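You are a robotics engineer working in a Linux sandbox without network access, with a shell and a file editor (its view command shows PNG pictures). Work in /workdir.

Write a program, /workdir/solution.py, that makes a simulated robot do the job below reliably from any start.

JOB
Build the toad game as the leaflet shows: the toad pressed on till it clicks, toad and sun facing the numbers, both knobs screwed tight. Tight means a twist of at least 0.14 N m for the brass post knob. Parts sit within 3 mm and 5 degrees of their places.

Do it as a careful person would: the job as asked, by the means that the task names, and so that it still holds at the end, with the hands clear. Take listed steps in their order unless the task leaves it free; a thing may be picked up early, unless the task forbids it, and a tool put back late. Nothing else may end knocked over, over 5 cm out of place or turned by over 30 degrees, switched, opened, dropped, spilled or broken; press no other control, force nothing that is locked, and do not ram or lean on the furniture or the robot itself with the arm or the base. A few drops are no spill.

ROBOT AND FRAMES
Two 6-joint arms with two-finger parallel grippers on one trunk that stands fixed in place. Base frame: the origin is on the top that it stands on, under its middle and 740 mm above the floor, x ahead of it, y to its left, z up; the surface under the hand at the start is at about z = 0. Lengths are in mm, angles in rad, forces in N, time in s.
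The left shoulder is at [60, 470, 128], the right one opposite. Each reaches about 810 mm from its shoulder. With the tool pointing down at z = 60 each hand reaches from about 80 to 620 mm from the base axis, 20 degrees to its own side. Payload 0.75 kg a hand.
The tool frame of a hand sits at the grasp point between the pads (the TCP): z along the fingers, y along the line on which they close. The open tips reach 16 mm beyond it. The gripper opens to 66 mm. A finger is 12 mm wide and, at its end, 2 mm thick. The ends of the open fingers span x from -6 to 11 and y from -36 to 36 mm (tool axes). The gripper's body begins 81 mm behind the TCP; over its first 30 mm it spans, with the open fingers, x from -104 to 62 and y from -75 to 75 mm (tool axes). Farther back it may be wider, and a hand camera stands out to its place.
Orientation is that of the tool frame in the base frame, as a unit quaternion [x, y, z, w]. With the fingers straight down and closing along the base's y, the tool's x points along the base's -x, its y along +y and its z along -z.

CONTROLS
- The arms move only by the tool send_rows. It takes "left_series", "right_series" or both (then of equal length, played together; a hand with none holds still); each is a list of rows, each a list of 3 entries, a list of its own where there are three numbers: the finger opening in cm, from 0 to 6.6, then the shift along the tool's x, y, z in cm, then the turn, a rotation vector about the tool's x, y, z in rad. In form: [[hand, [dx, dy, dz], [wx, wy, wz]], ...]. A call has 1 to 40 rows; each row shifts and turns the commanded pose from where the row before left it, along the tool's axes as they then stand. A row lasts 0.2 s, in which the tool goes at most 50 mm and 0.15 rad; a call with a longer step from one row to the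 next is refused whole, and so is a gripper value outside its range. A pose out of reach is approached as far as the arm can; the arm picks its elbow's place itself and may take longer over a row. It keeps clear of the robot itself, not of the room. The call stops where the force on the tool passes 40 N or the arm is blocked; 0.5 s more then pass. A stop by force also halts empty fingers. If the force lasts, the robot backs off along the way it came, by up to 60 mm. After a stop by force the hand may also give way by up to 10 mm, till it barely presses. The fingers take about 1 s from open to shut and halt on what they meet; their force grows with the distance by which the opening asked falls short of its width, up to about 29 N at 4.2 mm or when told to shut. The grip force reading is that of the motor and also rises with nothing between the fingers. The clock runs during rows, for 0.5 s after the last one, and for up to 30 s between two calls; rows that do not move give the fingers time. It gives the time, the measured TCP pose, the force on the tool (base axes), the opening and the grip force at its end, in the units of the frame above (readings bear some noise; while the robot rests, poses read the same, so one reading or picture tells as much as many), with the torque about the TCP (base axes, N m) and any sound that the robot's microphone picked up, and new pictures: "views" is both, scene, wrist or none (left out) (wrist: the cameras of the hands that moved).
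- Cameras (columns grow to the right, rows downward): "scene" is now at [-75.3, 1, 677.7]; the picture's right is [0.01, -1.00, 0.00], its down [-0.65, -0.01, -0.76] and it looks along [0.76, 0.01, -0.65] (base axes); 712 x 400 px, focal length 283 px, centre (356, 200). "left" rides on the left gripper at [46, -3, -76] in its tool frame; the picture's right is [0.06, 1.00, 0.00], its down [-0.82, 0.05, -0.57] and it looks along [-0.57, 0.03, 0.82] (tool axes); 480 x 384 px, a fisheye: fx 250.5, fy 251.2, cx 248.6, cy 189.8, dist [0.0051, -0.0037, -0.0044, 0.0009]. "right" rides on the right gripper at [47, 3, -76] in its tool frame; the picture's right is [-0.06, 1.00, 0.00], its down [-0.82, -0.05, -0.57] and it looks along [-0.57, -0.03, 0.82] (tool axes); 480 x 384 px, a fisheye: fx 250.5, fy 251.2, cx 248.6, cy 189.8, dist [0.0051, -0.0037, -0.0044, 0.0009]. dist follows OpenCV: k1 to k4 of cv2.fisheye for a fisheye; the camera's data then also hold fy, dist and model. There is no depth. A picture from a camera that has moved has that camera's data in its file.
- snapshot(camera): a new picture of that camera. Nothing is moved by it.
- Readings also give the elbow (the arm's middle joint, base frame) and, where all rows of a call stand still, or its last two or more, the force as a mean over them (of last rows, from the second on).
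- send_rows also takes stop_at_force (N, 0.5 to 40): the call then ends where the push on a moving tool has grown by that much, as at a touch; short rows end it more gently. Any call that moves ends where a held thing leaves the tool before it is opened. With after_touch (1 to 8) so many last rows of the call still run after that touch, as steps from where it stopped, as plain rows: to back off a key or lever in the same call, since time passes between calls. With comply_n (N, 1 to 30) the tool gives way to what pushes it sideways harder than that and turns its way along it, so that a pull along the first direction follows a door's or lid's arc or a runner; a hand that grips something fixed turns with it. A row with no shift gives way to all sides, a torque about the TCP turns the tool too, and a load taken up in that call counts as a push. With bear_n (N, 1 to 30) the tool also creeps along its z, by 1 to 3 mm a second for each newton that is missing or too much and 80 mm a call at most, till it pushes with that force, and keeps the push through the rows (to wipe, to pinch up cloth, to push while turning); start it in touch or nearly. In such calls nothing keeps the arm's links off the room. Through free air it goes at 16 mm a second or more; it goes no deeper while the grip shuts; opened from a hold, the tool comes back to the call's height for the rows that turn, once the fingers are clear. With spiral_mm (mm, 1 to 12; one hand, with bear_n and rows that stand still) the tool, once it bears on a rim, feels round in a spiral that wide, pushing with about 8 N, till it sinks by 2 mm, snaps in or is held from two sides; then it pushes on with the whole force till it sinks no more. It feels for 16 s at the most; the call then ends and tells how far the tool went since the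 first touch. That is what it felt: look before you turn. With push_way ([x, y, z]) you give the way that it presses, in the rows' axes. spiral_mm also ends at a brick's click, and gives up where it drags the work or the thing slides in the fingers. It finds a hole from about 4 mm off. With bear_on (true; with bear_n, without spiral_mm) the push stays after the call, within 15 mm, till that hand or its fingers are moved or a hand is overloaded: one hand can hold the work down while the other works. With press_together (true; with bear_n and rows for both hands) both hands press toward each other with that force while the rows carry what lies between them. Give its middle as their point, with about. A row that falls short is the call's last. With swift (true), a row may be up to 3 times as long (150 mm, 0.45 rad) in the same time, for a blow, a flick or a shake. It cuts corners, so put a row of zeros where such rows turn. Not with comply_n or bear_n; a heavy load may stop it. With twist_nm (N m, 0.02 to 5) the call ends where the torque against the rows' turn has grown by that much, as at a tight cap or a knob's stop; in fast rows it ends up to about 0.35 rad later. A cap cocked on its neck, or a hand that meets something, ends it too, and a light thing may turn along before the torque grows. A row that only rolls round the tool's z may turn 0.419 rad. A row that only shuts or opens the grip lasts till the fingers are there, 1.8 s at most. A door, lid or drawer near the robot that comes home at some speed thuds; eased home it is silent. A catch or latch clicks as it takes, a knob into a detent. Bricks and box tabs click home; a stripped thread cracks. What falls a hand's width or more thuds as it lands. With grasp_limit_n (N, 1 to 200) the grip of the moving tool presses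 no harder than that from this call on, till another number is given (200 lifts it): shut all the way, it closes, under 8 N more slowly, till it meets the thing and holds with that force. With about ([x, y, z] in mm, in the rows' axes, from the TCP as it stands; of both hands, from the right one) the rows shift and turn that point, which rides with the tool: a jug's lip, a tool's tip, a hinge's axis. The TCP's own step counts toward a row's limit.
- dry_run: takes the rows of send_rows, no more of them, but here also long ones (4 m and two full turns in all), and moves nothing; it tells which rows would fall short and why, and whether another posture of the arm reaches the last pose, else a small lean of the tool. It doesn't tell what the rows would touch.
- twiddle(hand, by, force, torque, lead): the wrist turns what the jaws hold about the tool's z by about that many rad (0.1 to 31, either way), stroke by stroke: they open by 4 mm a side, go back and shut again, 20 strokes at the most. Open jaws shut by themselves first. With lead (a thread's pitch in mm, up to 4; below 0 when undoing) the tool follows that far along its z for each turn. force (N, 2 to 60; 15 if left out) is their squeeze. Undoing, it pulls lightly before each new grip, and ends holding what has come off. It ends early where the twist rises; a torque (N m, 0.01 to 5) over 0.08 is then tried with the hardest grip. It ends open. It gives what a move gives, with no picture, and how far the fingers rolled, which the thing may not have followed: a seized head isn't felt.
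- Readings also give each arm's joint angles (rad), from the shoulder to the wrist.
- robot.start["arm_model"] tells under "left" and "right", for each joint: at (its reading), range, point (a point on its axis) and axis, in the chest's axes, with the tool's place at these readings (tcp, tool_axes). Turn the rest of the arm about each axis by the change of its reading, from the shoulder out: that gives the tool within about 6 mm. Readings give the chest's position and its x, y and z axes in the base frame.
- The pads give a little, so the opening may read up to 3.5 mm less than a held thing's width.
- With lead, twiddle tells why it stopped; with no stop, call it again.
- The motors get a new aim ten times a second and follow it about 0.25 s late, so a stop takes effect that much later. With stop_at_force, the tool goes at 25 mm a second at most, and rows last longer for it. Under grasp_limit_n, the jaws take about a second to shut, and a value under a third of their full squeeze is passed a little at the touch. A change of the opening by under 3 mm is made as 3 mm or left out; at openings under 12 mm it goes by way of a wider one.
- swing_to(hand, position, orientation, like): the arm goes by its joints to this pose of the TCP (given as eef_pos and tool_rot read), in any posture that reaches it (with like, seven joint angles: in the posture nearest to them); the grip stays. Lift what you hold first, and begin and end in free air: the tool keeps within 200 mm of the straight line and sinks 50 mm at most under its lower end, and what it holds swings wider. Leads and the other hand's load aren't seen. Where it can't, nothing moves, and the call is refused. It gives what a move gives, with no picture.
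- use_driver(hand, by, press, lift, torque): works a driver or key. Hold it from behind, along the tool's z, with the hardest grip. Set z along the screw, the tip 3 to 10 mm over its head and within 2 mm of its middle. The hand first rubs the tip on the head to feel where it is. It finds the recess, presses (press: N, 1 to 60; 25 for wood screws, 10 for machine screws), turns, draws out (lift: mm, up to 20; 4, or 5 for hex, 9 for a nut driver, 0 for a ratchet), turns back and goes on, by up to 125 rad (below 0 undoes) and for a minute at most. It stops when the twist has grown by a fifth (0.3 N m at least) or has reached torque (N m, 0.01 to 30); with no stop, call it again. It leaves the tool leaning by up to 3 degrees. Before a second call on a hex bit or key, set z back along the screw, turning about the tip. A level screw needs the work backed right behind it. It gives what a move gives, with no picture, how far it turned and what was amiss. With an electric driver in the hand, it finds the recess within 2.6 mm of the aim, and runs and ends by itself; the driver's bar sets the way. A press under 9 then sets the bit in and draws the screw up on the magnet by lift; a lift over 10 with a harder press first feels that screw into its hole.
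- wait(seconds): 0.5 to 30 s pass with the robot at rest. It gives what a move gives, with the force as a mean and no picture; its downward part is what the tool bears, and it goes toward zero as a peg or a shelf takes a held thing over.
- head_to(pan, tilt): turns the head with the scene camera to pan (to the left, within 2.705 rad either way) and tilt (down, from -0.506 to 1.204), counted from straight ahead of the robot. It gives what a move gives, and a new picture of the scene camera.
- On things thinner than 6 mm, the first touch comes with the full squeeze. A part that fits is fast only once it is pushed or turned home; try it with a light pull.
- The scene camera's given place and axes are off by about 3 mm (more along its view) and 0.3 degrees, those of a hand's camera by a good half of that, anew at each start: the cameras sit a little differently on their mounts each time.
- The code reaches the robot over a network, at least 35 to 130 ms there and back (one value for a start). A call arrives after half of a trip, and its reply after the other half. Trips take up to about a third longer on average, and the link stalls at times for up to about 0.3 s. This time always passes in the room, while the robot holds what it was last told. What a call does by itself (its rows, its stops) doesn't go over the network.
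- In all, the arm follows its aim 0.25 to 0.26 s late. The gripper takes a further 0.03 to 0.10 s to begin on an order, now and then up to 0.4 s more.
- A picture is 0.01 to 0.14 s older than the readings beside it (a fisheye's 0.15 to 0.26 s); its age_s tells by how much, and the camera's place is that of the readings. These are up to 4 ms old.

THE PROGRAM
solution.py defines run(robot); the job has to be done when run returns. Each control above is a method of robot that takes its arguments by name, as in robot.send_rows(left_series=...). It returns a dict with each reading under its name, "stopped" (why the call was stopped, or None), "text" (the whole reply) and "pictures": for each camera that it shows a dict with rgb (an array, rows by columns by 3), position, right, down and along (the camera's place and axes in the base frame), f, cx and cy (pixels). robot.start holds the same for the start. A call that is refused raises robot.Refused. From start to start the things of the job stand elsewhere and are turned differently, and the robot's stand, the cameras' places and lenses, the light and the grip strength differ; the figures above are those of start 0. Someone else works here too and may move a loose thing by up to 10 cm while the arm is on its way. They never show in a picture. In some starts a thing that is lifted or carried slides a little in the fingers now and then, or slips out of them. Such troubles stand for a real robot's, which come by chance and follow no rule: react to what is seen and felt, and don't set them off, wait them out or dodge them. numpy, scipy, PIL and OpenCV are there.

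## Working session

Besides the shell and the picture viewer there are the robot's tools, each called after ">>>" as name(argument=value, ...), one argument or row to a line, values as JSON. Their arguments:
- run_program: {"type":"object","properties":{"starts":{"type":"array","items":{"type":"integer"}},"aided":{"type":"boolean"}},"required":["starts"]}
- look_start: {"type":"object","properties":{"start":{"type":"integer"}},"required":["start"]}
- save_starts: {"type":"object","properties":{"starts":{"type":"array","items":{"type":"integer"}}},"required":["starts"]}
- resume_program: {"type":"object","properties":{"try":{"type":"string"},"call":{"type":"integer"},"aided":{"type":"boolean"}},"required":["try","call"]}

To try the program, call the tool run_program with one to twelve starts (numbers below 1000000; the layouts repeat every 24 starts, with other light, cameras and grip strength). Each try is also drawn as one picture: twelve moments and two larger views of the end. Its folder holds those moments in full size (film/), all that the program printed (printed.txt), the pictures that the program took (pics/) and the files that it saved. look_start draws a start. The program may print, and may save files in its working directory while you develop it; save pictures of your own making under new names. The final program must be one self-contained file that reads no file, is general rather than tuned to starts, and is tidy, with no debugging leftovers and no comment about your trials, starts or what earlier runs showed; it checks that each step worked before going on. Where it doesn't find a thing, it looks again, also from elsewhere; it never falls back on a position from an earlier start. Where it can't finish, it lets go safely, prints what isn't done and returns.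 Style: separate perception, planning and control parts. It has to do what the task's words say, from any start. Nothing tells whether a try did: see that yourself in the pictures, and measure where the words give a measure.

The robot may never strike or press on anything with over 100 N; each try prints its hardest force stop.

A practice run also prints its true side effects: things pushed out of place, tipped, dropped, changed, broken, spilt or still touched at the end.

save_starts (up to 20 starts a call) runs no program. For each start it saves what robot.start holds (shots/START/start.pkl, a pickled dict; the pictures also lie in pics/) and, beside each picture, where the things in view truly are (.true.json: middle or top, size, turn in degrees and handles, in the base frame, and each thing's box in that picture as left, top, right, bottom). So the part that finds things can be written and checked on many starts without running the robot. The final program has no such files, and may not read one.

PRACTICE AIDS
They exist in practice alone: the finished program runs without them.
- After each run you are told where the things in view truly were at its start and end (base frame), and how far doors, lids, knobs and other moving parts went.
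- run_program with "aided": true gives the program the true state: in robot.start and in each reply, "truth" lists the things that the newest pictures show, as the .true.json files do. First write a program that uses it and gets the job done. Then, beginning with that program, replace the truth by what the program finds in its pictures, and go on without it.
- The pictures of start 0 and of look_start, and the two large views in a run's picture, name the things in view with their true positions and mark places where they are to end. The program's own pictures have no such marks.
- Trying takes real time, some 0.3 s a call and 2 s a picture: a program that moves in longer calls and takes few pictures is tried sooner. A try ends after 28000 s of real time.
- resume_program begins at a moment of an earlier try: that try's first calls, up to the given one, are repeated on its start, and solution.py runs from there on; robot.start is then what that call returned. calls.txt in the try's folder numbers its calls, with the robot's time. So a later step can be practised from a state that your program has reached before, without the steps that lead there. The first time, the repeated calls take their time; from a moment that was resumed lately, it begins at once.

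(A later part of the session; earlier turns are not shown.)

```bash
cd /workdir; cat src/g_routes.py
```

```text
BACK_OFF, LIFT = 50.0, 25.0
Grasp = collections.namedtuple("Grasp", "pose width gape cost")
Hold = collections.namedtuple("Hold", "arm grasp cost")
Route = collections.namedtuple("Route", "cost hold way target taker", defaults=[None])


def pinches(places, yaws_deg, tilts_deg):
    """Tool poses that pinch from above at places: the line of closing is y turned by a yaw, and the hand leans about it."""
    return combos(places, turn(EZ, np.multiply(yaws_deg, DEG)), turn(EY, math.pi + np.multiply(tilts_deg, DEG)), shift(*-PAD))


def board_pinches(shape):
    """Pinches on a board's faces, along its upper and lower edge, and across it for when it lies flat."""
    yaws = (0, 180)[:3 - len(shape.symmetries)]
    reach = shape.high[0] - 17
    for x in np.linspace(-reach, reach, 9):
        top = 200 - shape.hit(np.array([x, 0, 200.0]), -EZ[None])[0]
        yield pinches(shift(x, 0, top - 12), yaws, span(-75, 75, 15)), 6.0, 20.0, abs(x) / 80
        yield pinches(shift(x, 0, 12), yaws, span(90, 270, 30)), 6.0, 20.0, abs(x) / 80 + 1
        if top < 56 and abs(x) < 1 or top < 41:
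            for face in SIGNS:
                lying = shift(x, 4.5 * face, top / 2) @ turn(EX, -face * math.pi / 2)
                yield pinches(lying, yaws, (0, 20, -20)), top, 16.0, abs(x) / 40 + 2


def part_pinches(kind):
    """Families of pinches on a thing: poses, width, spare opening, cost."""
    if kind == "deck":
        for z, cost in ((17.2, 0), (19, 1.5)):
            yield pinches(shift(0, 30, z), (0, 180), span(-30, 30, 7.5)), 14.0, 18.0, cost
    elif kind == "toad":
        for z, cost in ((10, 0), (12.5, 0.5)):
            yield pinches(shift(z=z), [a + b for a in (90, 270) for b in span(-45, 45, 15)], span(-40, 40, 10)), 45.2, 18.0, cost
    elif kind == "wheel":
        for z, roll, cost in ((9.6, 0, 0), (12, 0, 1), (13, 12, 2.5), (13, -12, 2.5)):
            yield pinches(shift(z=z) @ turn(EX, roll * DEG), 0, span(-40, 40, 10)), 21.6, 18.0, cost
        yield pinches(shift(z=WHEEL_HUB_Z) @ turn(EX, math.pi / 4) @ shift(z=11), (0, 180), span(-20, 20, 10)), 2.8, 13.0, 2
    elif kind == "knob":
        for z, cost in ((9.5, 0), (11.5, 0.5)):
            yield pinches(shift(z=z), 0, span(-50, 50, 10)), 25.4, 16.0, cost
        yield pinches(shift(z=5), 0, span(60, 300, 30)), 25.4, 16.0, 2
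        yield pinches(shift(z=9.3) @ turn(EX, math.pi / 2), (0, 180), (0, 30, -30)), 18.7, 16.0, 3
    elif kind == "bridge":
        yield pinches(shift(z=33), 0, span(-50, 50, 10)), 11.8, 18.0, 0
        for side, back in itertools.product(SIGNS, (2.5, 5.5)):
            foot = shift(26 * side, 0, 6.4)
            yield combos(foot, turns(EY, 20), pinches(shift(z=back), 0, 0)), 14.7, 16.0, 1.5 + back / 5
            yield combos(foot, turns(EZ, 45, -45, 45), turns(EX, 15, -150, 150), pinches(shift(z=back), 90, 0)), 14.7, 14.0, 1.5 + back / 5
    else:
        yield from board_pinches(SHAPES[kind])


@functools.cache
def grasps_of(kind):
    """The ways to take a thing, but for its symmetries, in which the open hand gets to it untouched."""
    grasps, shape = [], SHAPES[kind]
    for poses, width, spare, cost in part_pinches(kind):
        gape = min(width + spare, OPEN)
        balls = np.vstack([BODY_BALLS, finger_balls(width + 3)])
        for T in poses:
            if min(np.min(shape.depth(apply(T @ shift(z=-back), balls[:, :3])) - balls[:, 3]) for back in (0, 10, 20)) > -0.5:
                grasps.append(Grasp(T, width, gape, cost))
    return grasps


def strain(postures):
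    """How awkward postures are: near the joints' ends, or stretched out."""
    room = np.minimum(postures - JOINT_LOW, JOINT_HIGH - postures)
    return np.sum(np.exp(-room / 0.12), axis=-1) + 3 * np.exp(-room[..., 2] / 0.25)


def awkwardness(kind, grasp):
    """How ill a grasp suits the fitting of an upright thing."""
    lever, lean = norm(apply(grasp.pose, PAD)[:2]), math.acos(np.clip(-grasp.pose[2, 2], -1, 1))
    if kind == "knob":
        return 0.0 if lean < 7 * DEG and lever < 4 else math.inf
    return lever / 12 * (kind != "deck") + (lean / (25 * DEG)) ** 2


class Router:
    """Finds the cheapest way of a thing to its goal: in one hand, by way of a resting place, or from hand to hand."""
    REST_COST, HANDOVER_COST, DETOUR_COST = 7.0, 7.0, 14.0

    def __init__(self, planner, thing, goal, depth):
        self.planner, self.thing, self.goal, self.depth = planner, thing, goal, depth
        self.arms, self.obstacles = planner.arms, planner.obstacles(without=[thing])
        self.grasps = list(grasps_of(thing.kind))
        if thing.held:
            width = thing.carrier.width
            self.grasps.append(Grasp(inv(thing.in_hand), width, min(width + 14, OPEN), 0.0))
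        self.poses = np.array([grasp.pose for grasp in self.grasps])
        self.symmetries = np.array(thing.shape.symmetries)
        self.takes = np.array([grasp.cost for grasp in self.grasps])
        self.retakes = np.where(np.arange(len(self.grasps)) < len(grasps_of(thing.kind)), self.takes, np.inf)

    def holds(self, T, rise, checked=True):
        """For the thing at a pose, by arm and grasp: what it costs to be there, and which symmetry does best."""
        tools = combos(T, self.symmetries, self.poses)
        gapes = np.tile([grasp.gape for grasp in self.grasps], len(self.symmetries))
        costs = np.full((2, len(tools)), np.inf)
        down = np.flatnonzero(tools[:, 2, 2] < -0.4)
        stages = np.array([tools[down], tools[down] @ shift(z=-BACK_OFF), moved(tools[down], rise * EZ)])
        for arm, cost in zip(self.arms, costs):
            postures = arm.linkage.joints(stages)
            sound = np.abs(postures - postures[0]).max(axis=(0, 2)) < 0.8
            cost[down[sound]] = strain(postures[:, sound]).max(0) + 2 * (1 + tools[down[sound], 2, 2])
            for gape in set(gapes[down[sound]]) if checked else ():
                figure, mine = Figure(arm.linkage, gape), sound & (gapes[down] == gape)
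                gaps = self.obstacles.gaps(figure.centres(postures[0, mine]), figure.radii)
                tips = figure.radii < 2.6
                gap = np.minimum(gaps[:, tips].min(1) + 2, gaps[:, ~tips].min(1))
                gap[gap > 0] = np.minimum(gap[gap > 0], self.obstacles.clearance(figure, postures[1, mine][gap > 0]) - 2)
                cost[down[mine]] += np.where(gap > 1, np.exp(-gap / 4), np.inf)
        costs = costs.reshape(2, len(self.symmetries), -1)
        return costs.min(1), costs.argmin(1)

    def hold(self, a, g, symmetry=0, cost=0.0):
        grasp = self.grasps[g]
        return Hold(self.arms[a], grasp._replace(pose=self.symmetries[symmetry] @ grasp.pose), cost)

    def rests(self):
        """Upright poses on flat ground with room all round."""
        shape, scene = self.thing.shape, self.planner.scene
        if self.thing.kind not in RESTS:
            return []
        spots = scene.spots((290, 620), (-400, 400), 15, without=[self.thing])
        radius = np.linalg.norm(shape.corners[:, :2], axis=1).max() + 10
        rim = spots[:, None] + np.c_[ring(radius, 12), np.zeros(12)]
        level = np.abs(self.obstacles.floor(rim.reshape(-1, 3)).reshape(-1, 12) - spots[:, 2:]).max(1) < 1
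        spots, chosen = spots[level & (np.abs(self.obstacles.floor(spots) - spots[:, 2]) < 1)], []
        for spot in sorted(spots, key=lambda spot: abs(spot[1]) + spot[0]):
            if all(norm(spot - other) > 14 + 0.12 * abs(spot[1]) + 20 * (spot[2] < 30) for other in chosen):
                chosen.append(spot)
        yaws = np.eye(4) if self.thing.kind == "knob" else turns(EZ, 45, 0, 359 / min(len(shape.symmetries), 2))
        return [T for spot in chosen[:70] for T in combos(pose(position=spot), yaws)]

    def by_rest(self, starts, ends):
        """By arm and grasp: the cost of going on by way of a resting place, and that place."""
        def onward(T, checked):
            costs, symmetries = self.holds(T, LIFT, checked)
            return costs + self.REST_COST + np.min(costs + self.retakes + ends), symmetries

        best, places = np.full(ends.shape, np.inf), np.zeros((*ends.shape, 4, 4))
        hopes = [(np.min(starts + onward(T, False)[0]), T) for T in self.rests()]
        for hope, T in sorted(hopes, key=lambda pair: pair[0])[:60]:
            if hope >= np.min(starts + best):
                break
            costs, symmetries = onward(T, True)
            better = costs < best
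            best[better], places[better] = costs[better], T @ self.symmetries[symmetries[better]]
        return best, places

    def apart(self, giver, taker):
        """Whether two hands can hold the thing together, and each can back off."""
        def balls(grasp):
            hand = np.vstack([BODY_BALLS, finger_balls(grasp.gape), finger_balls(grasp.width)[:16]])
            return apply(grasp.pose, hand[:, :3]), hand[:, 3], grasp.pose[:3, 2]

        (a, radii, way_a), (b, _, way_b) = balls(giver), balls(taker)
        needed = (radii + np.minimum(radii, 7))[:, None] + radii + np.minimum(radii, 7)
        return all(np.all(cdist(a - back_a * way_a, b - back_b * way_b) > needed) for back_a, back_b in ((0, 0), (25, 0), (0, 25)))

    def meeting(self, giver, taker):
        """The cost and the pose at which the thing best passes from one hold to the other."""
        spins = np.array([pose(R) for R in Rotation.random(500, random_state=0).as_matrix()])
        spots = [shift(x, y, z) for x in (390, 470) for y in (-90, 0, 90) for z in (200, 270)]
        poses = combos(spots, np.vstack([turns(EZ, 10), spins]), shift(*-self.thing.shape.centre))
        costs, postures, figures = np.zeros(len(poses)), [], []
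        for hold in (giver, taker):
            tools = poses @ hold.grasp.pose
            q = hold.arm.linkage.joints(np.array([tools, tools @ shift(z=-BACK_OFF)]))
            sound = np.abs(q[0] - q[1]).max(1) < 0.6
            costs += np.where(sound, strain(q).max(0) + 1.5 * (1 + tools[:, 2, 2]) + 0.4 * np.abs(q[0, :, 3]), np.inf)
            postures.append(q)
            figures.append(Figure(hold.arm.linkage, hold.grasp.gape, self.thing.shape, inv(hold.grasp.pose)))
        costs += poses[:, 2, 3] / 200
        for k in np.argsort(costs)[:40]:
            if costs[k] < np.inf and all(self.obstacles.clearance(figure, q[:, k]).min() > 25 for figure, q in zip(figures, postures)):
                a, b = (figure.centres(q[0, k])[:len(UPPER_BALLS) + len(FOREARM_BALLS)] for figure, q in zip(figures, postures))
                if cdist(a, b).min() > 110:
                    return costs[k] / 2, poses[k]
        return np.inf, None

    def by_handover(self, starts, symmetries, ends):
        pairs = [(starts[a, i] + ends[1 - a, j], a, i, j) for a in (0, 1)
                 for i in np.flatnonzero(starts[a] < np.inf) for j in np.flatnonzero(ends[1 - a] < np.inf)]
        best, tried = Route(np.inf, None, None, None), 0
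        for cost, a, i, j in sorted(pairs)[:6000]:
            if cost + self.HANDOVER_COST + 2 > best.cost or tried > 30:
                break
            giver = self.hold(a, i, symmetries[a, i])
            for taker in (self.hold(1 - a, j, k) for k in range(0, len(self.symmetries), len(self.symmetries) // 9 + 1)):
                if self.apart(giver.grasp, taker.grasp):
                    tried += 1
                    extra, T = self.meeting(giver, taker)
                    if cost + self.HANDOVER_COST + extra < best.cost:
                        best = Route(cost + self.HANDOVER_COST + extra, giver, "hand over", T, taker)
        return best

    def route(self):
        """The hold to begin with and what to do with it next: fit the thing, rest it or hand it over."""
        thing = self.thing
        if thing.held:
            starts, symmetries = np.full((2, len(self.grasps)), np.inf), np.zeros((2, len(self.grasps)), int)
            starts[self.arms.index(thing.carrier.arm), -1] = 0
        else:
            starts, symmetries = self.holds(thing.T, LIFT)
            starts += self.takes
        ends, turned = self.holds(self.goal, self.depth + 15)
        ends += [awkwardness(thing.kind, grasp) for grasp in self.grasps]

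        def cheapest(way, costs, targets):
            a, g = np.unravel_index(np.argmin(starts + costs), costs.shape)
            return Route(starts[a, g] + costs[a, g], self.hold(a, g, symmetries[a, g]), way, targets[a, g])

        routes = [cheapest("fit", ends, self.goal @ self.symmetries[turned])]
        if routes[0].cost > starts.min() + ends.min() + self.REST_COST:
            leans = np.array([1 + grasp.pose[2, 2] for grasp in self.grasps])
            detours = np.minimum(ends, self.DETOUR_COST + 4 * leans + np.minimum(ends.min(1, keepdims=True), self.DETOUR_COST))
            routes.append(cheapest("rest", *self.by_rest(starts, detours)))
            routes.append(self.by_handover(starts, symmetries, detours + self.retakes))
        best = min(routes, key=lambda route: route.cost)
        if best.cost == np.inf:
            raise Trouble(f"there is no way to bring the {thing.kind} to its place")
        return best
```

```bash
cd /workdir; cat src/h_station.py src/i_job.py
```

```text
# =============================================================================
# CONTROL: the arms and cameras
# =============================================================================
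class Arm:
    """One arm: its readings, what is believed of its true pose, and what it holds.

    The true pose follows from the read joint angles, their constant errors, and a drift that holds
    near the posture in which it was last seen. Postures are true joint angles.
    """
    SAG = 1e-3 * np.array([0, 19, 8, 0, 1, 0])
    FRICTION = 1e-3 * np.array([3.0, 13, 9, 4.2, 4.5, 3.5])
    DRIFT_MM, DRIFT_DEG, DRIFT_REACH, DRIFT_SHARED = 2.0, 0.5, 350.0, 45.0

    def __init__(self, side, start):
        self.side = side
        self.linkage = Linkage(np.add(start["chest position"], start["arm_model"][side]["point"][1]))
        self.errors = [Link(np.eye(4)) for _ in JOINT_AXES]
        self.picture, self.commanded, self.adrift = Picture(start["pictures"][side]), self.reported(start), True
        self.nominal_mount = inv(self.commanded) @ self.picture.reported
        self.mount, self.drift = Link(self.nominal_mount), Link(np.eye(4))
        self.lags = np.array([self.SAG + self.FRICTION, self.SAG - self.FRICTION])
        self.read, self.drift_origin, self.anchor = np.zeros(6), np.zeros(6), (np.zeros(6), np.eye(4))
        self.asked, self.load, self._blinds = OPEN, None, {}
        self.note(start)

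    def reported(self, reply):
        return pose(Rotation.from_quat(reply[self.side + "_tool_rot"]).as_matrix(), reply[self.side + "_eef_pos"])

    def note(self, reply):
        self.opening, self.force = reply[self.side + "_grip_width"], np.array(reply[self.side + "_force"])
        self.note_pose(self.reported(reply))

    def note_pose(self, T):
        read = self.linkage.joints(T, limited=False)
        if joint_distance(read, self.read) < 0.15:
            return
        drift, self.read = self.drift_at(read + self.offsets), read
        if joint_distance(self.posture, self.drift_origin) > self.DRIFT_SHARED:
            self.drift, self.drift_origin = Link(drift), self.posture
        joints = [Link(length @ turn(axis, angle)) for length, axis, angle in zip(self.linkage.lengths, JOINT_AXES, self.linkage.signs * read)]
        self.chain = [*itertools.chain(*zip(joints, self.errors)), Link(shift(z=HAND)), self.drift]

    @property
    def offsets(self):
        return self.linkage.signs * [rotvec(link.T) @ axis for link, axis in zip(self.errors, JOINT_AXES)]

    @property
    def posture(self):
        return self.read + self.offsets

    @property
    def T(self):
        return chain_pose(self.chain)

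    def _kept(self, posture):
        return math.exp(-(joint_distance(posture, self.anchor[0]) / self.DRIFT_REACH) ** 2)

    def drift_at(self, posture):
        if self.drift.covariance.any():
            self.anchor = (self.posture, self.drift.T)
        return blend(np.eye(4), self.anchor[1], self._kept(posture))

    @property
    def free(self):
        doubt = math.sqrt(1 - 0.85 * self._kept(self.posture) ** 2) if not self.drift.covariance.any() else 1.0
        return {self.drift: (self.DRIFT_MM * doubt, self.DRIFT_DEG * doubt)}

    def posture_for(self, T):
        """The posture that brings the tool truly to a pose."""
        rough = self.linkage.joints(T, limited=False)
        return self.linkage.joints(T @ inv(self.drift_at(rough)), limited=False)

    def figure(self, without=()):
        opening = max(self.opening, self.asked)
        if self.load is None or self.load in without:
            return Figure(self.linkage, opening)
        return Figure(self.linkage, opening, self.load.shape, self.load.in_hand)

    def items(self):
        hand = hand_shape(2 * round(self.opening / 2))
        return [Item(UPPER_ARM_SHAPE, self.chain[:4]), Item(FOREARM_SHAPE, self.chain[:6]), Item(hand, self.chain)]

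    def blind(self):
        """Where the fingers stand in the picture of the hand's camera."""
        key = round(self.opening)
        if key not in self._blinds:
            fingers = Item(Shape(finger_solids(key), 8.0), [])
            depth = View(self.picture, [self.mount]).depth_map([fingers], step=2)
            self._blinds[key] = cv2.dilate(np.isfinite(depth).astype(np.uint8), np.ones((9, 9), np.uint8))
        return self._blinds[key]

    def commands(self, postures):
        """The poses to command so that the joints, which lag by their friction, pass through these postures."""
        lag = self.read - self.linkage.joints(self.commanded, limited=False)
        rest, self.ways, course = self.read, np.zeros(6), []
        for goal in postures - self.offsets:
            moving = np.abs(goal - rest) * JOINT_WEIGHT > 0.15
            self.ways = np.where(moving, np.sign(goal - rest), self.ways)
            lag = np.where(moving, np.where(goal > rest, self.lags[1], self.lags[0]), lag)
            rest = np.where(moving, goal, rest)
            course.append(rest - lag)
        return self.linkage.tool(np.array(course))

    def learn(self, goal):
        """Corrects the joints' lags by how far a free move has missed its goal."""
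        miss = np.clip(self.posture - goal, -0.012, 0.012)
        self.lags += 0.5 * miss * np.array([self.ways < 0, self.ways > 0])


def eased(effort):
    """The shares of a move that are done after each row, for a move that would take so many rows at full pace."""
    count = max(1, math.floor(effort))
    while True:
        k = np.arange(count)
        speeds = np.minimum(1, np.minimum(k + 1, count - k) / 3)
        if speeds.sum() >= effort:
            return np.cumsum(speeds) / speeds.sum()
        count += 1


class Station:
    """The robot: it plays motions and takes views."""
    MM_PER_RAD, CALM_S = 290.0, 0.5

    def __init__(self, robot, scene):
        self.robot, self.scene = robot, scene
        self.arms = [Arm(side, robot.start) for side in ("left", "right")]
        self.head, self.whites, self.swaying = Link(np.eye(4)), {}, False

    def note(self, reply):
        self.reply, self.swaying = reply, True
        for arm in self.arms:
            arm.note(reply)
        return reply

    def look(self, arm=None):
        """A view through a hand's camera, or through the scene camera."""
        camera = "scene" if arm is None else arm.side
        if self.swaying or any(other.load for other in self.arms):
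            self.note(self.robot.wait(seconds=self.CALM_S))
            self.swaying = False
        picture = Picture(self.robot.snapshot(camera=camera)["pictures"][camera])
        if arm is not None:
            arm.note_pose(picture.reported @ inv(arm.nominal_mount))
        items = [thing.as_now() for thing in self.scene.things]
        items += [item for other in self.arms if other is not arm for item in other.items()]
        if arm is None:
            view = View(picture, [Link(picture.reported), Link(self.head.T)], items)
            view.free = {view.chain[1]: (1.0, 0.1)}
        else:
            view = View(picture, arm.chain + [arm.mount], items, arm.blind(), arm.free)
        picture.white = self.whites.get(camera, picture.white)
        self.scene.balance(view)
        self.whites[camera] = picture.white
        return view

    def turn_head(self, pan, tilt):
        self.note(self.robot.head_to(pan=pan, tilt=tilt))

    def play(self, courses, **options):
        """Commands the arms through poses, one a row; returns why they stopped short, if they did."""
        series = {}
        for arm, course in courses.items():
            steps = [step_between(A, B) for A, B in zip([arm.commanded, *course], course)]
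            series[arm] = np.array(steps)
        excess = np.max([np.maximum(np.linalg.norm(steps[:, :3], axis=1) / 49, np.linalg.norm(steps[:, 3:], axis=1) / 0.147)
                         for steps in series.values()], axis=0)
        for arm, course in courses.items():
            poses = [blend(A, B, share) for A, B, parts in zip([arm.commanded, *course], course, np.floor(excess).astype(int) + 1)
                     for share in np.arange(parts + 1)[1:] / parts]
            series[arm] = [step_between(A, B) for A, B in zip([arm.commanded, *poses], poses)]
        for first in range(0, len(poses), 40):
            rows = {arm.side + "_series": [[arm.asked / 10, (step[:3] / 10).tolist(), step[3:].tolist()] for step in steps[first:first + 40]]
                    for arm, steps in series.items()}
            reply = self.note(self.robot.send_rows(**rows, **options))
            if reply["stopped"]:
                for arm in courses:
                    arm.commanded, arm.adrift = arm.reported(reply), True
                return reply["stopped"]
        for arm, course in courses.items():
            arm.commanded = course[-1]
        return None

    def recentre(self, arm):
        """Makes the commanded pose known again; the hand has to be in free air."""
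        goal = arm.read - arm.SAG
        T = arm.linkage.tool(goal)
        self.note(self.robot.swing_to(hand=arm.side, position=T[:3, 3].tolist(), like=np.insert(goal, 2, 0).tolist(),
                                      orientation=Rotation.from_matrix(T[:3, :3]).as_quat().tolist()))
        arm.commanded, arm.adrift = T, False

    def follow(self, paths, pace=32.0, free=True, **options):
        """Moves the arms along closely spaced postures, at a pace in mm a row; returns why they stopped short."""
        efforts = []
        for arm, path in paths.items():
            tools = arm.linkage.tool(path)
            angles = Rotation.from_matrix((inv(tools[:-1]) @ tools[1:])[:, :3, :3]).magnitude()
            efforts += [np.linalg.norm(np.diff(tools[:, :3, 3], axis=0), axis=1), angles * self.MM_PER_RAD]
        marks = np.r_[0, np.cumsum(np.max(efforts, axis=0) + 1e-6)] / pace
        times = eased(marks[-1]) * marks[-1]
        courses = {arm: arm.commands(np.array([np.interp(times, marks, joint) for joint in path.T]).T) for arm, path in paths.items()}
        stopped = self.play(courses, **options)
        for arm, path in paths.items() if free and not stopped else ():
            arm.learn(path[-1])
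        return stopped

    def line(self, arm, T):
        """Postures along which the tool goes straight from where it is to a pose."""
        distance, angle = gap_between(arm.T, T)
        start, goal = arm.linkage.tool(arm.posture), arm.linkage.tool(arm.posture_for(T))
        shares = np.linspace(0, 1, 2 + int(max(distance, angle * self.MM_PER_RAD) / 5))
        return arm.linkage.joints(np.array([blend(start, goal, share) for share in shares]), limited=False)

    def settle(self, arm, T, point=PAD, tolerance=0.5, tries=4):
        """Brings the tool straight to a pose, and corrects till a point of it is there; returns by how much it misses."""
        for attempt in range(tries + 1):
            miss = max(norm(apply(arm.T, point) - apply(T, point)), 60 * gap_between(arm.T, T)[1])
            if miss < tolerance or attempt == tries:
                return miss
            if self.follow({arm: self.line(arm, T)}, pace=16.0):
                raise Trouble(f"the {arm.side} hand met something")

    def relax(self, arm):
        """Takes the strain off a hand that presses on something, without moving it."""
        self.play({arm: [arm.linkage.tool(arm.read - arm.SAG)]})

    def set_fingers(self, arms, opening):
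        for arm in arms:
            arm.asked = opening
        self.play({arm: [arm.commanded] for arm in arms})
# =============================================================================
# CONTROL: skills
# =============================================================================
class Skills:
    """Moves that join planning, motion and looking."""
    HEAD_TILT = 0.93

    def __init__(self, robot):
        self.scene = Scene()
        self.station = Station(robot, self.scene)
        self.arms = self.station.arms
        self.planner = Planner(self.scene, self.arms)

    def travel(self, arm, goal, make_room=True):
        """Takes an arm to a posture by a free path; the other arm is parked if it is in the way."""
        if arm.adrift:
            self.station.recentre(arm)
        path = self.planner.path(arm, goal)
        if path is None and make_room:
            self.park(self.planner.other(arm))
            path = self.planner.path(arm, goal)
        if path is None:
            raise Trouble(f"the {arm.side} arm finds no free path")
        if self.station.follow({arm: np.vstack([joint_line(a, b) for a, b in zip(path, path[1:])])}):
            raise Trouble(f"the {arm.side} arm was stopped on its way")

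    def park(self, arm):
        rest = shift(300, arm.linkage.shoulder[1], 240) @ turn(EY, math.pi)
        self.travel(arm, arm.linkage.joints(rest), make_room=False)

    def calibrate(self, overview):
        """Finds the errors of the joint readings and of the cameras' places from views of the large things."""
        views, cabinet = [overview], self.scene.one("cabinet")
        loose = {thing.link: FLAT for thing in self.scene.all(*FURNITURE)}
        loose[overview.chain[1]] = (4.0, 0.4)
        for arm, tray in zip(self.arms, self.scene.all("board tray") + self.scene.all("deck")):
            loose.update({link: (1e-3, 3 * axis + 1e-4) for link, axis in zip(arm.errors, JOINT_AXES)})
            loose[arm.mount] = (1.8, 0.2)
            visited = []
            for landmark in (cabinet, cabinet, cabinet, tray, tray):
                visited.append(self.planner.viewpoint(arm, [landmark], (250, 300), 48, unlike=visited, tries=12))
                self.travel(arm, visited[-1])
                view = self.station.look(arm)
                view.free = {arm.drift: (arm.DRIFT_MM, arm.DRIFT_DEG)}
                arm.drift.set(np.eye(4))
                if self.scene.orient(view, landmark, arm.drift, 9 if len(visited) < 4 else 5) > 0.6:
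                    views.append(view)
                    if landmark is cabinet:
                        self.scene.locate(cabinet, views[1:], combos(cabinet.T, turns(EZ, 180)), SETTLED, keep=2)
                    self.scene.refine(views, COARSE_FIT[2:], loose)
        self.station.head.set(overview.chain[1].T)
        return views

    def seek(self, things, area, views=()):
        """Looks over an area, from more and more places, till the small things are found; returns those that are not."""
        views, missing = list(views), list(things)
        self.scene.things = [thing for thing in self.scene.things if thing not in things]
        unseen = self.scene.spots(*area, 20)
        for attempt in range(5):
            for view in views:
                view.items = [item for item in view.items if item not in missing]
                unseen = unseen[~view.shows_well(unseen)]
            for thing in list(missing) if attempt else ():
                if self.scene.search(thing, views, self.scene.spots(*area, 5)):
                    self.scene.things.append(thing)
                    missing.remove(thing)
                for view in views if thing in missing else ():
                    view.items = [item for item in view.items if item is not thing]
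            if not missing or attempt == 4:
                return missing
            unseen = unseen if len(unseen) > 5 else self.scene.spots(*area, 20)
            arm = self.arms[int(unseen[:, 1].mean() < 0)]
            self.travel(arm, self.planner.outlook(arm, unseen))
            views.append(self.station.look(arm))
            self.scene.refine(views[-1:], COARSE_FIT)

    def survey(self):
        self.station.turn_head(0.0, self.HEAD_TILT)
        view = self.station.look()
        self.scene.find_large_things(view)
        views = self.calibrate(view)
        for kinds in (("toad", "wheel", "knob", "knob"), ("bridge", "bridge")):
            area = HAUNTS[kinds[0]]
            near = [view for view in views if view.shows_well(self.scene.spots(*area, 20)).mean() > 0.2]
            self.seek([Thing(kind) for kind in kinds], area, near)

    def find_cabinet(self):
        """Finds the cabinet and the trays again near where they are thought to be."""
        view, cabinet = self.station.look(), self.scene.one("cabinet")
        edges, _ = self.scene.locate(cabinet, [view], combos(cabinet.T, grid_poses((-30, 30), (-30, 30), 6), turns(EZ, 3, -15, 15)))
        if edges < 0.6:
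            edges, _ = self.scene.locate(cabinet, [view], combos(cabinet.T, grid_poses((-130, 130), (-130, 130), 8), turns(EZ, 4, -70, 70)))
        if edges < 0.5:
            raise Trouble("the cabinet was lost from sight")
        self.scene.refine([view], COARSE_FIT, {tray.link: FLAT for tray in self.scene.all(*FURNITURE)})

    def drag(self, track, grips):
        """Slides the cabinet along a track by two of its posts."""
        station, cabinet = self.station, self.scene.one("cabinet")
        hands = list(zip(self.arms, grips))
        station.set_fingers(self.arms, POST_OPENING)
        for arm, grip in hands:
            self.travel(arm, arm.posture_for(moved(cabinet.T @ grip, POST_RISE * EZ)))
        views = [station.look(arm) for arm in self.arms]
        self.scene.refine(views, COARSE_FIT)
        if self.scene.evidence(views, cabinet)[0] < 0.55:
            return
        for rise in (POST_RISE / 2 + 8, 0):
            if station.follow({arm: np.linspace(arm.posture, arm.posture_for(moved(cabinet.T @ grip, rise * EZ)), 8) for arm, grip in hands}, 12):
                raise Trouble("a hand met the cabinet")
        station.set_fingers(self.arms, 0)
        if all(17 < arm.opening < 30 for arm in self.arms):
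            holds = [inv(track[0]) @ arm.linkage.tool(arm.posture) for arm in self.arms]
            station.follow({arm: arm.linkage.joints(track @ hold, limited=False) for arm, hold in zip(self.arms, holds)}, 16, free=False)
            ends = [arm.linkage.tool(arm.posture) @ inv(hold) for arm, hold in zip(self.arms, holds)]
            middle = blend(*ends, 0.5)
            cabinet.put(flat(*middle[:2, 3], yaw_of(middle)))
        station.set_fingers(self.arms, POST_OPENING)
        station.follow({arm: np.linspace(arm.posture, arm.posture_for(moved(arm.T, POST_RISE * EZ)), 8) for arm in self.arms}, 16)

    def place_cabinet(self, goal):
        """Slides the cabinet to where the arms can reach all its places."""
        for _ in range(7):
            distance, angle = gap_between(self.scene.one("cabinet").T, goal)
            if distance < 9 and angle < 4 * DEG:
                return
            options = [(track, *self.planner.post_grips(track)) for track in self.planner.cabinet_tracks(goal)]
            track, count, grips = min(options, key=lambda option: len(option[0]) - option[1] + 1000 * (option[1] < 2))
            if count < 2:
                raise Trouble("no two posts of the cabinet are within reach")
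            self.drag(track[:count], grips)
            self.find_cabinet()
        raise Trouble("the cabinet did not come to its place")

    def glide_to(self, arm, T, pace=16.0):
        if self.station.follow({arm: self.station.line(arm, T)}, pace):
            raise Trouble(f"the {arm.side} hand met something")

    def check_sight(self, thing, views):
        """Fits a thing, and what is round it, to new views; it must show about where it is thought to be."""
        self.scene.refine(views, COARSE_FIT)
        edges, colours = self.scene.evidence(views, thing)
        return edges > 0.5 and colours > 0.4

    def take(self, thing, hold):
        """Closes a hand on a thing, looking at it twice on the way in."""
        arm, grasp, station, views = hold.arm, hold.grasp, self.station, []
        station.set_fingers([arm], grasp.gape)
        self.travel(arm, arm.posture_for(thing.T @ grasp.pose @ shift(z=-BACK_OFF)))
        for back in (22, 0):
            views.append(station.look(arm))
            if not self.check_sight(thing, views):
                raise Trouble(f"the {thing.kind} is not where it was")
            station.settle(arm, thing.T @ grasp.pose @ shift(z=-back), tolerance=1.5 if back else 0.8, tries=1 if back else 3)
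        station.set_fingers([arm], 0)
        if abs(arm.opening - grasp.width + 1) > 3:
            raise Trouble(f"the {thing.kind} was not gripped")
        aside = (arm.T @ shift(y=apply(inv(arm.T) @ thing.T @ grasp.pose, PAD)[1]))[:3, 3] - arm.T[:3, 3]
        thing.put(moved(thing.T, -aside))
        thing.pass_to(Grip(arm), FAST)
        arm.load = thing

    def let_go(self, arm, opening, carrier=None):
        """Opens a hand and draws it back; its load stays with a carrier."""
        thing, arm.load = arm.load, None
        if thing.held and thing.carrier.arm is arm:
            thing.pass_to(carrier, LEANING)
        self.station.relax(arm)
        self.station.set_fingers([arm], opening)
        self.glide_to(arm, arm.T @ shift(z=-BACK_OFF))

    def pick(self, thing, hold):
        self.take(thing, hold)
        self.glide_to(hold.arm, moved(hold.arm.T, LIFT * EZ))

    def observe(self, thing, target, later=(), count=2):
        """Views of a held thing through the other hand's camera, from so many sides."""
        watcher, views, known = self.planner.other(thing.carrier.arm), [], 0.0
        for _ in range(count):
            posture = self.planner.watch_post(watcher, thing, target, later, known)
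            if posture is not None:
                self.travel(watcher, posture, make_room=False)
                views.append(self.station.look(watcher))
                self.scene.refine(views, COARSE_FIT)
                known = known + edge_information(views[-1], thing)
        return views


def run(robot):
    Skills(robot).survey()
```

```bash
cd /workdir; cat tools/hook.py tools/x_fit.py tools/x_drag.py tools/t16.py tools/t17.py tools/t18.py tools/build.py tools/mm.py; ls runs shots | head -80
```

```text
# ---- development hooks
import pickle,time,sys,io,os,glob,json,traceback
np.set_printoptions(suppress=True,precision=2,linewidth=200)
G=globals(); DEV=dict(robot=None,calls=0,t=0.0,t0=time.time(),n=0,truth={},log=None)
def log(*a):
    if DEV['log'] is None: DEV['log']=open('log.txt','a') if DEV['robot'] is not None else sys.stdout
    print('[%d %.0f %.0f]'%(DEV['calls'],DEV['t'],time.time()-DEV['t0']),*a,file=DEV['log'],flush=True)
class Pk(pickle.Pickler):
    def persistent_id(s,o):
        if isinstance(o,type) and G.get(o.__name__) is o and o.__module__==Scene.__module__: return ('g',o.__name__)
        if isinstance(o,Shape):
            for k,v in SHAPES.items():
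                if v is o: return ('s',k)
            if o is UPPER_ARM_SHAPE: return ('g','UPPER_ARM_SHAPE')
            if o is FOREARM_SHAPE: return ('g','FOREARM_SHAPE')
            if len(o.solids)==9: return ('h',int(round(2*np.abs(o.solids[0].corners[:,1]).min())))
        if isinstance(o,Proxy): return ('r',)
class Upk(pickle.Unpickler):
    def persistent_load(s,p):
        return G[p[1]] if p[0]=='g' else SHAPES[p[1]] if p[0]=='s' else hand_shape(p[1]) if p[0]=='h' else DEV['robot']
def _pic_get(s): d=dict(s.__dict__); d['_maps']={}; d.pop('tone'); return d
def _pic_set(s,d): s.__dict__.update(d); s.tone=cv2.GaussianBlur(np.sqrt(s.rgb.astype(np.float32)/255+0.02),(0,0),0.6)
Picture.__getstate__=_pic_get; Picture.__setstate__=_pic_set
def _view_get(s): d=dict(s.__dict__); d['blind']=(np.packbits(s.blind>0),s.blind.shape); return d
def _view_set(s,d): s.__dict__.update(d); s.blind=np.unpackbits(d['blind'][0])[:np.prod(d['blind'][1])].reshape(d['blind'][1])
View.__getstate__=_view_get; View.__setstate__=_view_set
def _arm_get(s): d=dict(s.__dict__); d['_blinds']={}; return d
Arm.__getstate__=_arm_get
def _st_get(s): d=dict(s.__dict__); d['reply']={k:v for k,v in d.get('reply',{}).items() if k!='pictures'}; return d
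Station.__getstate__=_st_get
def dump(name,o):
    with open(name+'.pkl','wb') as f: Pk(f).dump(o)
def load(name):
    with open(name if name.endswith('.pkl') else name+'.pkl','rb') as f: return Upk(f).load()
KN={'toad game cabinet':'cabinet','cream sun board':'sun board','red side board':'side board','pale divider':'divider','green deck':'deck','yellow paddle wheel':'wheel','chrome bridge':'bridge','brass toad':'toad','brass post knob':'knob','toad game leaflet':'leaflet'}
class Proxy:
    def __init__(s,r): s._r=r; s.start=r.start; s.Refused=r.Refused; DEV['robot']=s; s.last=r.start
    def __getattr__(s,name):
        f=getattr(s._r,name)
        def call(**k):
            DEV['calls']+=1
            r=f(**k); s.last=r
            if 't' in r: DEV['t']=r['t']
            if r.get('truth'): DEV['truth']=r['truth']
            if r.get('stopped') or name in('twiddle',) or any(w in r.get('text','').lower() for w in('sound','click','thud','crack')): log('REPLY',name,r.get('stopped'),'|',[l for l in r['text'].split('\n') if not l.startswith(('left_','right_','chest','head','t:'))])
            return r
        return call
def draw(view,s=2,gamma=0.75,roi=None,items=None,col=(0,255,255),blind=False):
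    im=(255*(view.picture.rgb[:,:,::-1]/255.)**gamma).astype(np.uint8)
    if blind: im[view.blind>0,2]+=40
    im=cv2.resize(im,None,fx=s,fy=s,interpolation=cv2.INTER_CUBIC)
    for it in items if items is not None else [i for i in view.items if isinstance(i,Thing)]:
        idx,_=view.edges(it); u=np.round((view.pixels(apply(it.T,it.shape.point[idx]))+0.5)*s-0.5).astype(int)
        u=u[(u[:,0]>=0)&(u[:,1]>=0)&(u[:,0]<im.shape[1]-1)&(u[:,1]<im.shape[0]-1)]
        for dx in range(1+(s>3)):
            for dy in range(1+(s>3)): im[u[:,1]+dy,u[:,0]+dx]=col
    if roi is not None:
        x,y,w,h=[int(v) for v in roi]; o=np.zeros((h*s,w*s,3),np.uint8); x=max(x,0);y=max(y,0); c=im[y*s:(y+h)*s,x*s:(x+w)*s]; o[:c.shape[0],:c.shape[1]]=c; im=o
    return im
def montage(ims,cols,f='/workdir/view/a.png',labels=None):
    h=max(i.shape[0] for i in ims); w=max(i.shape[1] for i in ims); rows=(len(ims)+cols-1)//cols
    M=np.zeros((rows*h,cols*w,3),np.uint8)
    for k,i in enumerate(ims):
        M[k//cols*h:k//cols*h+i.shape[0],k%cols*w:k%cols*w+i.shape[1]]=i
        if labels: cv2.putText(M,str(labels[k]),(k%cols*w+4,k//cols*h+14),cv2.FONT_HERSHEY_SIMPLEX,0.5,(0,255,0),1)
    cv2.imwrite(f,M)
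def P(T): return '(%.1f %.1f %.1f | %.1f %.1f %.1f)'%(*T[:3,3],*Rotation.from_matrix(T[:3,:3]).as_euler('xyz',degrees=True))
def S(step): return '(%.2f %.2f %.2f | %.2f %.2f %.2f)'%(*step[:3],*(step[3:]/DEG))
def wrap_method(cls,name,after=None,before=None):
    f=cls.__dict__[name]; static=isinstance(f,staticmethod); f=f.__func__ if static else f
    def g(*a,**k):
        if before: before(*a,**k)
        r=f(*a,**k)
        if after: after(r,*a,**k)
        return r
    setattr(cls,name,staticmethod(g) if static else g)
def true_of(thing):
    c=[t for t in DEV['truth'].get('things',[]) if KN.get(t['name'],'tray') in thing.kind] if isinstance(DEV['truth'],dict) else [t for t in DEV['truth'] if KN.get(t['name'],'tray') in thing.kind]
    return min(c,key=lambda t:norm(np.subtract(t['centre'],thing.middle))) if c else None
def resume(robot,path):
    robot=Proxy(robot); J=load('/workdir/runs/'+path); DEV['calls']=int(path.split('/c')[-1]); DEV['t']=robot.start['t']
    for a in J.arms:
        if not hasattr(a,'drift_origin'): a.drift_origin=a.posture
    return J
def mark(J): dump('c%d'%DEV['calls'],J); log('CHECKPOINT')
PICS=[]
def shot(v,label='',thing=None,size=None):
    im=draw(v,2,items=[i for i in v.items if isinstance(i,Thing) and i.kind!='leaflet']); cv2.putText(im,'%d %s'%(DEV['calls'],label),(4,16),0,0.55,(0,255,0),1); cv2.imwrite('v%03d.png'%DEV['calls'],im)
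DEPTH={'divider':48,'deck':48,'toad':12,'wheel':10,'bridge':9,'sun board':40,'side board':40,'knob':12.5}
def _cs(r,s,th,views): log('sight',th.kind,r,np.round(s.scene.evidence(views,th),2),P(th.T))
wrap_method(Skills,'check_sight',_cs)
def ends(th,goal):
    h=th.shape.high[0]; p=np.array([[h,0,0],[-h,0,0]]); d=apply(inv(goal)@th.T,p)-p
    return 'len %.1f lat %.1f %.1f z %.1f %.1f roll %.1f'%(d[:,0].mean(),*d[:,1],*d[:,2],step_between(goal,th.T)[3]/DEG)
def run(robot):
    J=resume(robot,'014_start0/c95'); st=J.station; cab=J.scene.one('cabinet')
    th=J.scene.all('side board')[0]; place=STEPS[6][1][0]; D=40
    r=Router(J.planner,th,cab.T@place,D).route(); J.pick(th,r.hold); arm=r.hold.arm
    r=Router(J.planner,th,cab.T@place,D).route(); place=inv(cab.T)@r.target
    tool=lambda h:moved(cab.T@place,h*EZ)@inv(th.in_hand)
    J.travel(arm,arm.posture_for(tool(D+15))); log('hover',ends(th,cab.T@place))
    views=J.observe(th,apply(cab.T@place,(0,0,D+10)),[arm.posture_for(tool(0))]); log('seen',ends(th,cab.T@place),S(step_between(shift(*PAD),th.carrier.link.T)))
    for v in views: DEV['calls']+=1000; shot(v)
    DEV['calls']%=1000; J.dev=(th,place,views); mark(J); w=J.planner.other(arm)
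    def see(tag):
        a=ends(th,cab.T@place); v=st.look(w); J.scene.refine([v],COARSE_FIT[1:]); log(tag,a,'| seen',ends(th,cab.T@place),arm.force); return v
    for k in range(7):
        m=st.settle(arm,tool(D+3),tolerance=0.6,tries=3); see('above')
        st.follow({arm:st.line(arm,tool(D-6))},4,free=False); v=see('pressed')
        if k<2: shot(v)
        st.follow({arm:st.line(arm,tool(D+8))},8,free=False)
wrap_method(Scene,'locate',lambda r,s,th,*a,**k:log('locate',th.kind,np.round(r,2),P(th.T)))
wrap_method(Planner,'post_grips',lambda r,s,tr:log('grips',len(tr),r[0],r[1] and [P(g) for g in r[1]],'crowd',s.crowding(tr).max()))
wrap_method(Station,'set_fingers',lambda r,s,arms,o:log('fingers',o,[(a.opening,a.force) for a in arms]))
wrap_method(Station,'follow',lambda r,s,paths,*a,**k:[log('follow',arm.side,r,S(step_between(arm.linkage.tool(p[-1]),arm.linkage.tool(arm.posture))),arm.force) for arm,p in paths.items() if len(paths)>1])
def run(robot):
    robot=Proxy(robot); J=Skills(robot); J.survey(); dump('c%d'%DEV['calls'],J)
    for t in J.scene.things: log(t.kind,P(t.T),t.carrier and t.carrier.kind)
    y=np.mean([t.T[1,3] for t in J.scene.all('board tray','deck tray')]); G_=flat(430,y,90*DEG)
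    while J.planner.crowding(G_[None])[0]>12 and G_[0,3]<470: G_[0,3]+=5
    log('goal',P(G_)); J.place_cabinet(G_); log('done',P(J.scene.one('cabinet').T)); dump('c%d'%DEV['calls'],J)
exec(open('/workdir/tools/mv.py').read())
def world(s):
    J=Skills(Fake(s))
    for k,T,tilt in layout(s):
        J.scene.things.append(Thing(k,T))
    for t in J.scene.things:
        if t.kind not in FURNITURE+('leaflet',):
            o=[u for u in J.scene.all('board tray','deck tray') if np.all(np.abs(apply(inv(u.T),t.middle)[:2])<(127,147))]
            if o: t.pass_to(o[0],SETTLED)
    return J
if __name__=='__main__':
  for s in range(24):
    t0=time.time(); J=world(s); cab=J.scene.one('cabinet'); y=np.mean([t.T[1,3] for t in J.scene.all('board tray','deck tray')]); G_=flat(430,y,90*DEG); out=[]
    while J.planner.crowding(G_[None])[0]>12 and G_[0,3]<470: G_[0,3]+=5
    for i in range(5):
        d,a=gap_between(cab.T,G_)
        if d<9 and a<4*DEG: break
        track,count,grips=min([(tr,*J.planner.post_grips(tr)) for tr in J.planner.cabinet_tracks(G_)],key=lambda o:len(o[0])-o[1]+1000*(o[1]<2))
        out.append('%d/%d c%.0f'%(count,len(track),J.planner.crowding(track).max()))
        if count<2: break
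        cab.put(track[count-1])
    print(s,P(G_),out,round(time.time()-t0,1))
exec(open('/workdir/tools/t16.py').read().split("if __name__")[0])
DEPTH={'divider':48,'deck':48,'toad':12,'wheel':10,'bridge':9,'sun board':40,'side board':40,'knob':12.5}
def G2(g): 
    return 'pad%s lean%.0f w%.0f'%(np.round(apply(g.pose,PAD)).astype(int),math.degrees(math.acos(np.clip(-g.pose[2,2],-1,1))),g.width)
def dry(J,verbose=True):
    cab=J.scene.one('cabinet'); done=[]; out=[]
    for kind,places in STEPS:
        for pl in places:
            goal=cab.T@pl; c=[t for t in J.scene.all(kind) if t not in done]
            if not c: out.append(kind+':missing'); continue
            th=c[0]; done.append(th); legs=[]
            for k in range(6):
                t0=time.time()
                try: r=Router(J.planner,th,goal,DEPTH[kind]).route()
                except Trouble as e: legs.append('FAIL'); break
                legs.append('%s %s %.1f'%(r.hold.arm.side[0],r.way,r.cost))
                if verbose: print('  ',kind,legs[-1],G2(r.hold.grasp),P(r.target),r.taker and G2(r.taker.grasp),'%.1fs'%(time.time()-t0))
                if r.way=='fit': break
                if r.way=='rest': th.carrier=None; th.put(r.target)
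                else:
                    th.carrier=Grip(r.taker.arm); th.carrier.width=r.taker.grasp.width; th.link.set(inv(th.carrier.link.T)@inv(r.taker.grasp.pose))
            th.carrier=cab; th.put(goal); out.append(kind[:4]+':'+'/'.join(legs))
    return out
if __name__=='__main__':
  for k in DEPTH: print(k,len(grasps_of(k)),end='; ')
  for s in map(int,sys.argv[1:]):
    J=world(s); cab=J.scene.one('cabinet'); y=np.mean([t.T[1,3] for t in J.scene.all('board tray','deck tray')]); cab.put(flat(430,y,90*DEG))
    print(s,round(y),dry(J,len(sys.argv)<4))
exec(open("/workdir/tools/t17.py").read().rsplit("if __name__",1)[0])
o=Router.route
def route(s):
    try: return o(s)
    except Trouble:
        st,_=s.holds(s.thing.T,LIFT); su,_=s.holds(s.thing.T,LIFT,False); en,_=s.holds(s.goal,s.depth+15); en+=[awkwardness(s.thing.kind,g) for g in s.grasps]; R=s.rests()
        print(s.thing.kind,P(s.thing.T),'starts',np.isfinite(st).sum(1),np.isfinite(su).sum(1),'ends',np.isfinite(en).sum(1),'rests',len(R))
        for T in R[:40:1 if s.thing.kind=='knob' else 4]:
            if T[2,3]>30: c=s.holds(T,LIFT)[0]; u=s.holds(T,LIFT,False)[0]; print('   ',P(T),np.isfinite(c).sum(1),np.isfinite(u).sum(1),np.min(st+c),np.min(c+en))
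        raise
Router.route=route
for s in map(int,sys.argv[1:]):
    J=world(s); cab=J.scene.one('cabinet'); y=np.mean([t.T[1,3] for t in J.scene.all('board tray','deck tray')]); cab.put(flat(430,y,90*DEG))
    print(s,round(y),dry(J,False))
import sys,glob
src='\n\n'.join(open(f).read().strip('\n')+'\n' for f in sorted(glob.glob('/workdir/src/*.py')))
if len(sys.argv)>1:
    src+='\n\n'+open('/workdir/tools/hook.py').read()+'\n\n'+open('/workdir/tools/%s.py'%sys.argv[1]).read()
open('/workdir/solution.py','w').write(src); compile(src,'solution.py','exec'); print(src.count('\n'),'lines')
import sys,cv2,numpy as np
d=sys.argv[1]; cols=int(sys.argv[2]); sc=float(sys.argv[3]); ims=[cv2.resize(cv2.imread('/workdir/runs/%s/v%s.png'%(d,n)),None,fx=sc,fy=sc,interpolation=cv2.INTER_AREA) for n in sys.argv[4:]]
h=max(i.shape[0] for i in ims); w=max(i.shape[1] for i in ims); M=np.zeros((-(-len(ims)//cols)*h,cols*w,3),np.uint8)
for k,i in enumerate(ims): M[k//cols*h:k//cols*h+i.shape[0],k%cols*w:k%cols*w+i.shape[1]]=i
cv2.imwrite('/workdir/view/a.png',M)
runs:
002_start1
004_start0
005_start22
006_start22
007_start22
008_start22
008_start46
008_start70
009_start22
009_start3
010_start0
010_start4
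011_start11
011_start5
012_start11
012_start5
013_start0
013_start3
014_start0
015_start0
016_start0
017_start0
018_start0

shots:
0
1
10
11
12
13
14
15
16
17
18
19
2
20
21
22
23
24
25
26
27
28
29
3
30
31
32
33
34
35
36
37
38
39
4
5
6
7
8
9
```

```bash
cd /workdir; cat tools/mv.py | head -80; ls start0/pics runs/018_start0 | head -60; ls view
```

```text
import glob
for _f in sorted(glob.glob('/workdir/src/*.py'))+['/workdir/tools/hook.py']: exec(compile(open(_f).read(),_f,'exec'))
def tool_of(st,h): return pose(Rotation.from_quat(st[h+'_tool_rot']).as_matrix(),st[h+'_eef_pos'])
def onplane(pic,T,px,axis,val):
    r=pic.rays(px)@T[:3,:3].T; t=(val-T[axis,3])/r[...,axis]; return T[:3,3]+t[...,None]*r
def gridded(pic,s=2,roi=None,gamma=0.5,step=20):
    x0,y0,w,h=roi or (0,0,pic.width,pic.height)
    im=(255*(pic.rgb[y0:y0+h,x0:x0+w,::-1]/255.)**gamma).astype(np.uint8); im=cv2.resize(im,None,fx=s,fy=s,interpolation=cv2.INTER_CUBIC)
    for x in range(-(-x0//step)*step,x0+w,step):
        cv2.putText(im,str(x),(int((x-x0+.5)*s)-10,10),0,0.33,(0,255,255),1)
        for y in range(-(-y0//step)*step,y0+h,step): cv2.circle(im,(int((x-x0+.5)*s),int((y-y0+.5)*s)),1,(0,0,255),-1)
    for y in range(-(-y0//step)*step,y0+h,step): cv2.putText(im,str(y),(0,int((y-y0+.5)*s)+4),0,0.33,(0,255,255),1)
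    return im
def rectify(v,T,a,b,axes='xz',at=0.0,s=4,gamma=.7,step=10):
    A,B=np.meshgrid(np.arange(a[0],a[1],1/s),np.arange(b[1],b[0],-1/s)); Q=np.full(A.shape+(3,),float(at)); Q[...,'xyz'.index(axes[0])]=A; Q[...,'xyz'.index(axes[1])]=B
    im=cv2.remap(v.picture.rgb[:,:,::-1].copy(),v.pixels(apply(T,Q)).astype(np.float32),None,cv2.INTER_CUBIC); im=(255*(im/255.)**gamma).astype(np.uint8)
    for x in range(int(np.ceil(a[0]/step))*step,a[1],step):
        for y in range(int(np.ceil(b[0]/step))*step,b[1],step): cv2.circle(im,(int((x-a[0])*s),int((b[1]-y)*s)),2 if x%(5*step)==0 and y%(5*step)==0 else 1,(255,0,0) if x==0 or y==0 else (0,255,0),-1)
    return im
def zoom(v,thing,size=110,s=3,gamma=.75,lines=True,items=None):
    u=v.pixels(thing.middle if hasattr(thing,'middle') else thing)
    return draw(v,s,gamma,(u[0]-size/2,u[1]-size/2,size,size),(items or [thing]) if lines else [])
def truth_poses(things):
    out=[]
    for t in things:
        k=KN.get(t['name']) or ('board tray' if t['centre'][1]>0 else 'deck tray'); sh=SHAPES[k]; c=t['centre']
        T=flat(c[0],c[1],t['yaw']*DEG,t['foot_top_z'][0])@shift(-sh.centre[0],-sh.centre[1])
        out.append((k,T,t['tilt']))
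    return out
def layout(s):
    th={}
    for n in (s%24,s%24+24):
      for f in glob.glob(f'/workdir/shots/{n}/pics/000_*.true.json'):
        for t in json.load(open(f))['things']:
            if not any(k[0]==t['name'] and norm(np.subtract(k[1],t['centre']))<4 for k in th): th[(t['name'],tuple(t['centre']))]=t
    out=truth_poses(th.values()); ks=[o[0] for o in out]; get=lambda k:[o[1] for o in out if o[0]==k][0]
    if 'board tray' not in ks: out.append(('board tray',get('sun board')@shift(0,-122,-5),0))
    if 'deck tray' not in ks: out.append(('deck tray',get('deck')@shift(0,-50,-23),0))
    if 'leaflet' not in ks: out.append(('leaflet',flat(200,0,90*DEG),0))
    return out
class Fake:
    Refused=Exception
    def __init__(s,n): s.start=pickle.load(open(f'/workdir/shots/{n}/start.pkl','rb'))
    def snapshot(s,camera): return s.start
def bundle(pairs,free,build,Pm,names,spreads,sd=2.0):
    from scipy.spatial import cKDTree
    col={l:6*k for k,l in enumerate(free)}; n=6*len(free); N=n+len(names); P0=dict(Pm)
    stiff=np.concatenate([np.r_[np.broadcast_to(mm,3),np.broadcast_to(dg,3)*DEG] for mm,dg in free.values()])**-2.0
    for sp in spreads:
        sh=build(Pm); Dp=[]
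        for k in names:
            Q=dict(Pm); Q[k]+=0.01; s2=build(Q); d,j=cKDTree(s2.point).query(sh.point); dd=(s2.point[j]-sh.point)/0.01; dd[d>0.05]=0; Dp.append(dd)
        Dp=np.array(Dp); H=np.diag(np.r_[stiff,np.full(len(names),sd**-2)]); g=np.r_[stiff*np.concatenate([step_between(l.T,l.home) for l in free]),[(P0[k]-Pm[k])/sd**2 for k in names]]; ee=[]
        for v,it,tag in pairs:
            if tag: it.shape=sh
        for v,it,tag in pairs:
            m=EdgeMatch(v,it)
            if not len(m.points): continue
            m.seek(math.ceil(2.5*sp)); miss,share,local=m.residuals(sp); cam=v.T
            pull=np.einsum('ni,nij->nj',m.normal,v.picture.slopes(local))@cam[:3,:3].T
            Jm=np.zeros((len(miss),N)); link_slopes(it.chain,1,apply(cam,local),pull,col,Jm); link_slopes(v.chain,-1,apply(cam,local),pull,col,Jm)
            if tag: Jm[:,n:]=np.einsum('knj,nj->nk',Dp[:,m.index],pull@it.T[:3,:3]); ee.append(support([m]))
            W=Jm.T*(share*m.extent/(10*sp**2)); H+=W@Jm; g+=W@miss
        C=np.linalg.inv(H); st=C@g
        for l,k in col.items(): l.T=l.T@step_pose(st[k:k+6])
        for k,d in zip(names,st[n:]): Pm[k]+=float(d)
    sh=build(Pm)
    for v,it,tag in pairs:
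        if tag: it.shape=sh
    print('support %.2f'%np.mean(ee),' '.join('%s=%.2f(%.2f)'%(k,Pm[k],s) for k,s in zip(names,np.sqrt(np.diag(C)[n:]))))
runs/018_start0:
c115.pkl
calls.txt
film
film.png
log.txt
pics
printed.txt
solution.py
v1115.png
v123.png
v132.png
v2115.png

start0/pics:
000_left.json
000_left.png
000_right.json
000_right.png
000_scene.json
000_scene.png
a.png
b.png
boardposes.pkl
cabp.json
cabposes.pkl
close.pkl
close2.pkl
deckp.json
deckposes.pkl
m0.png
m1.png
masks22.pkl
```

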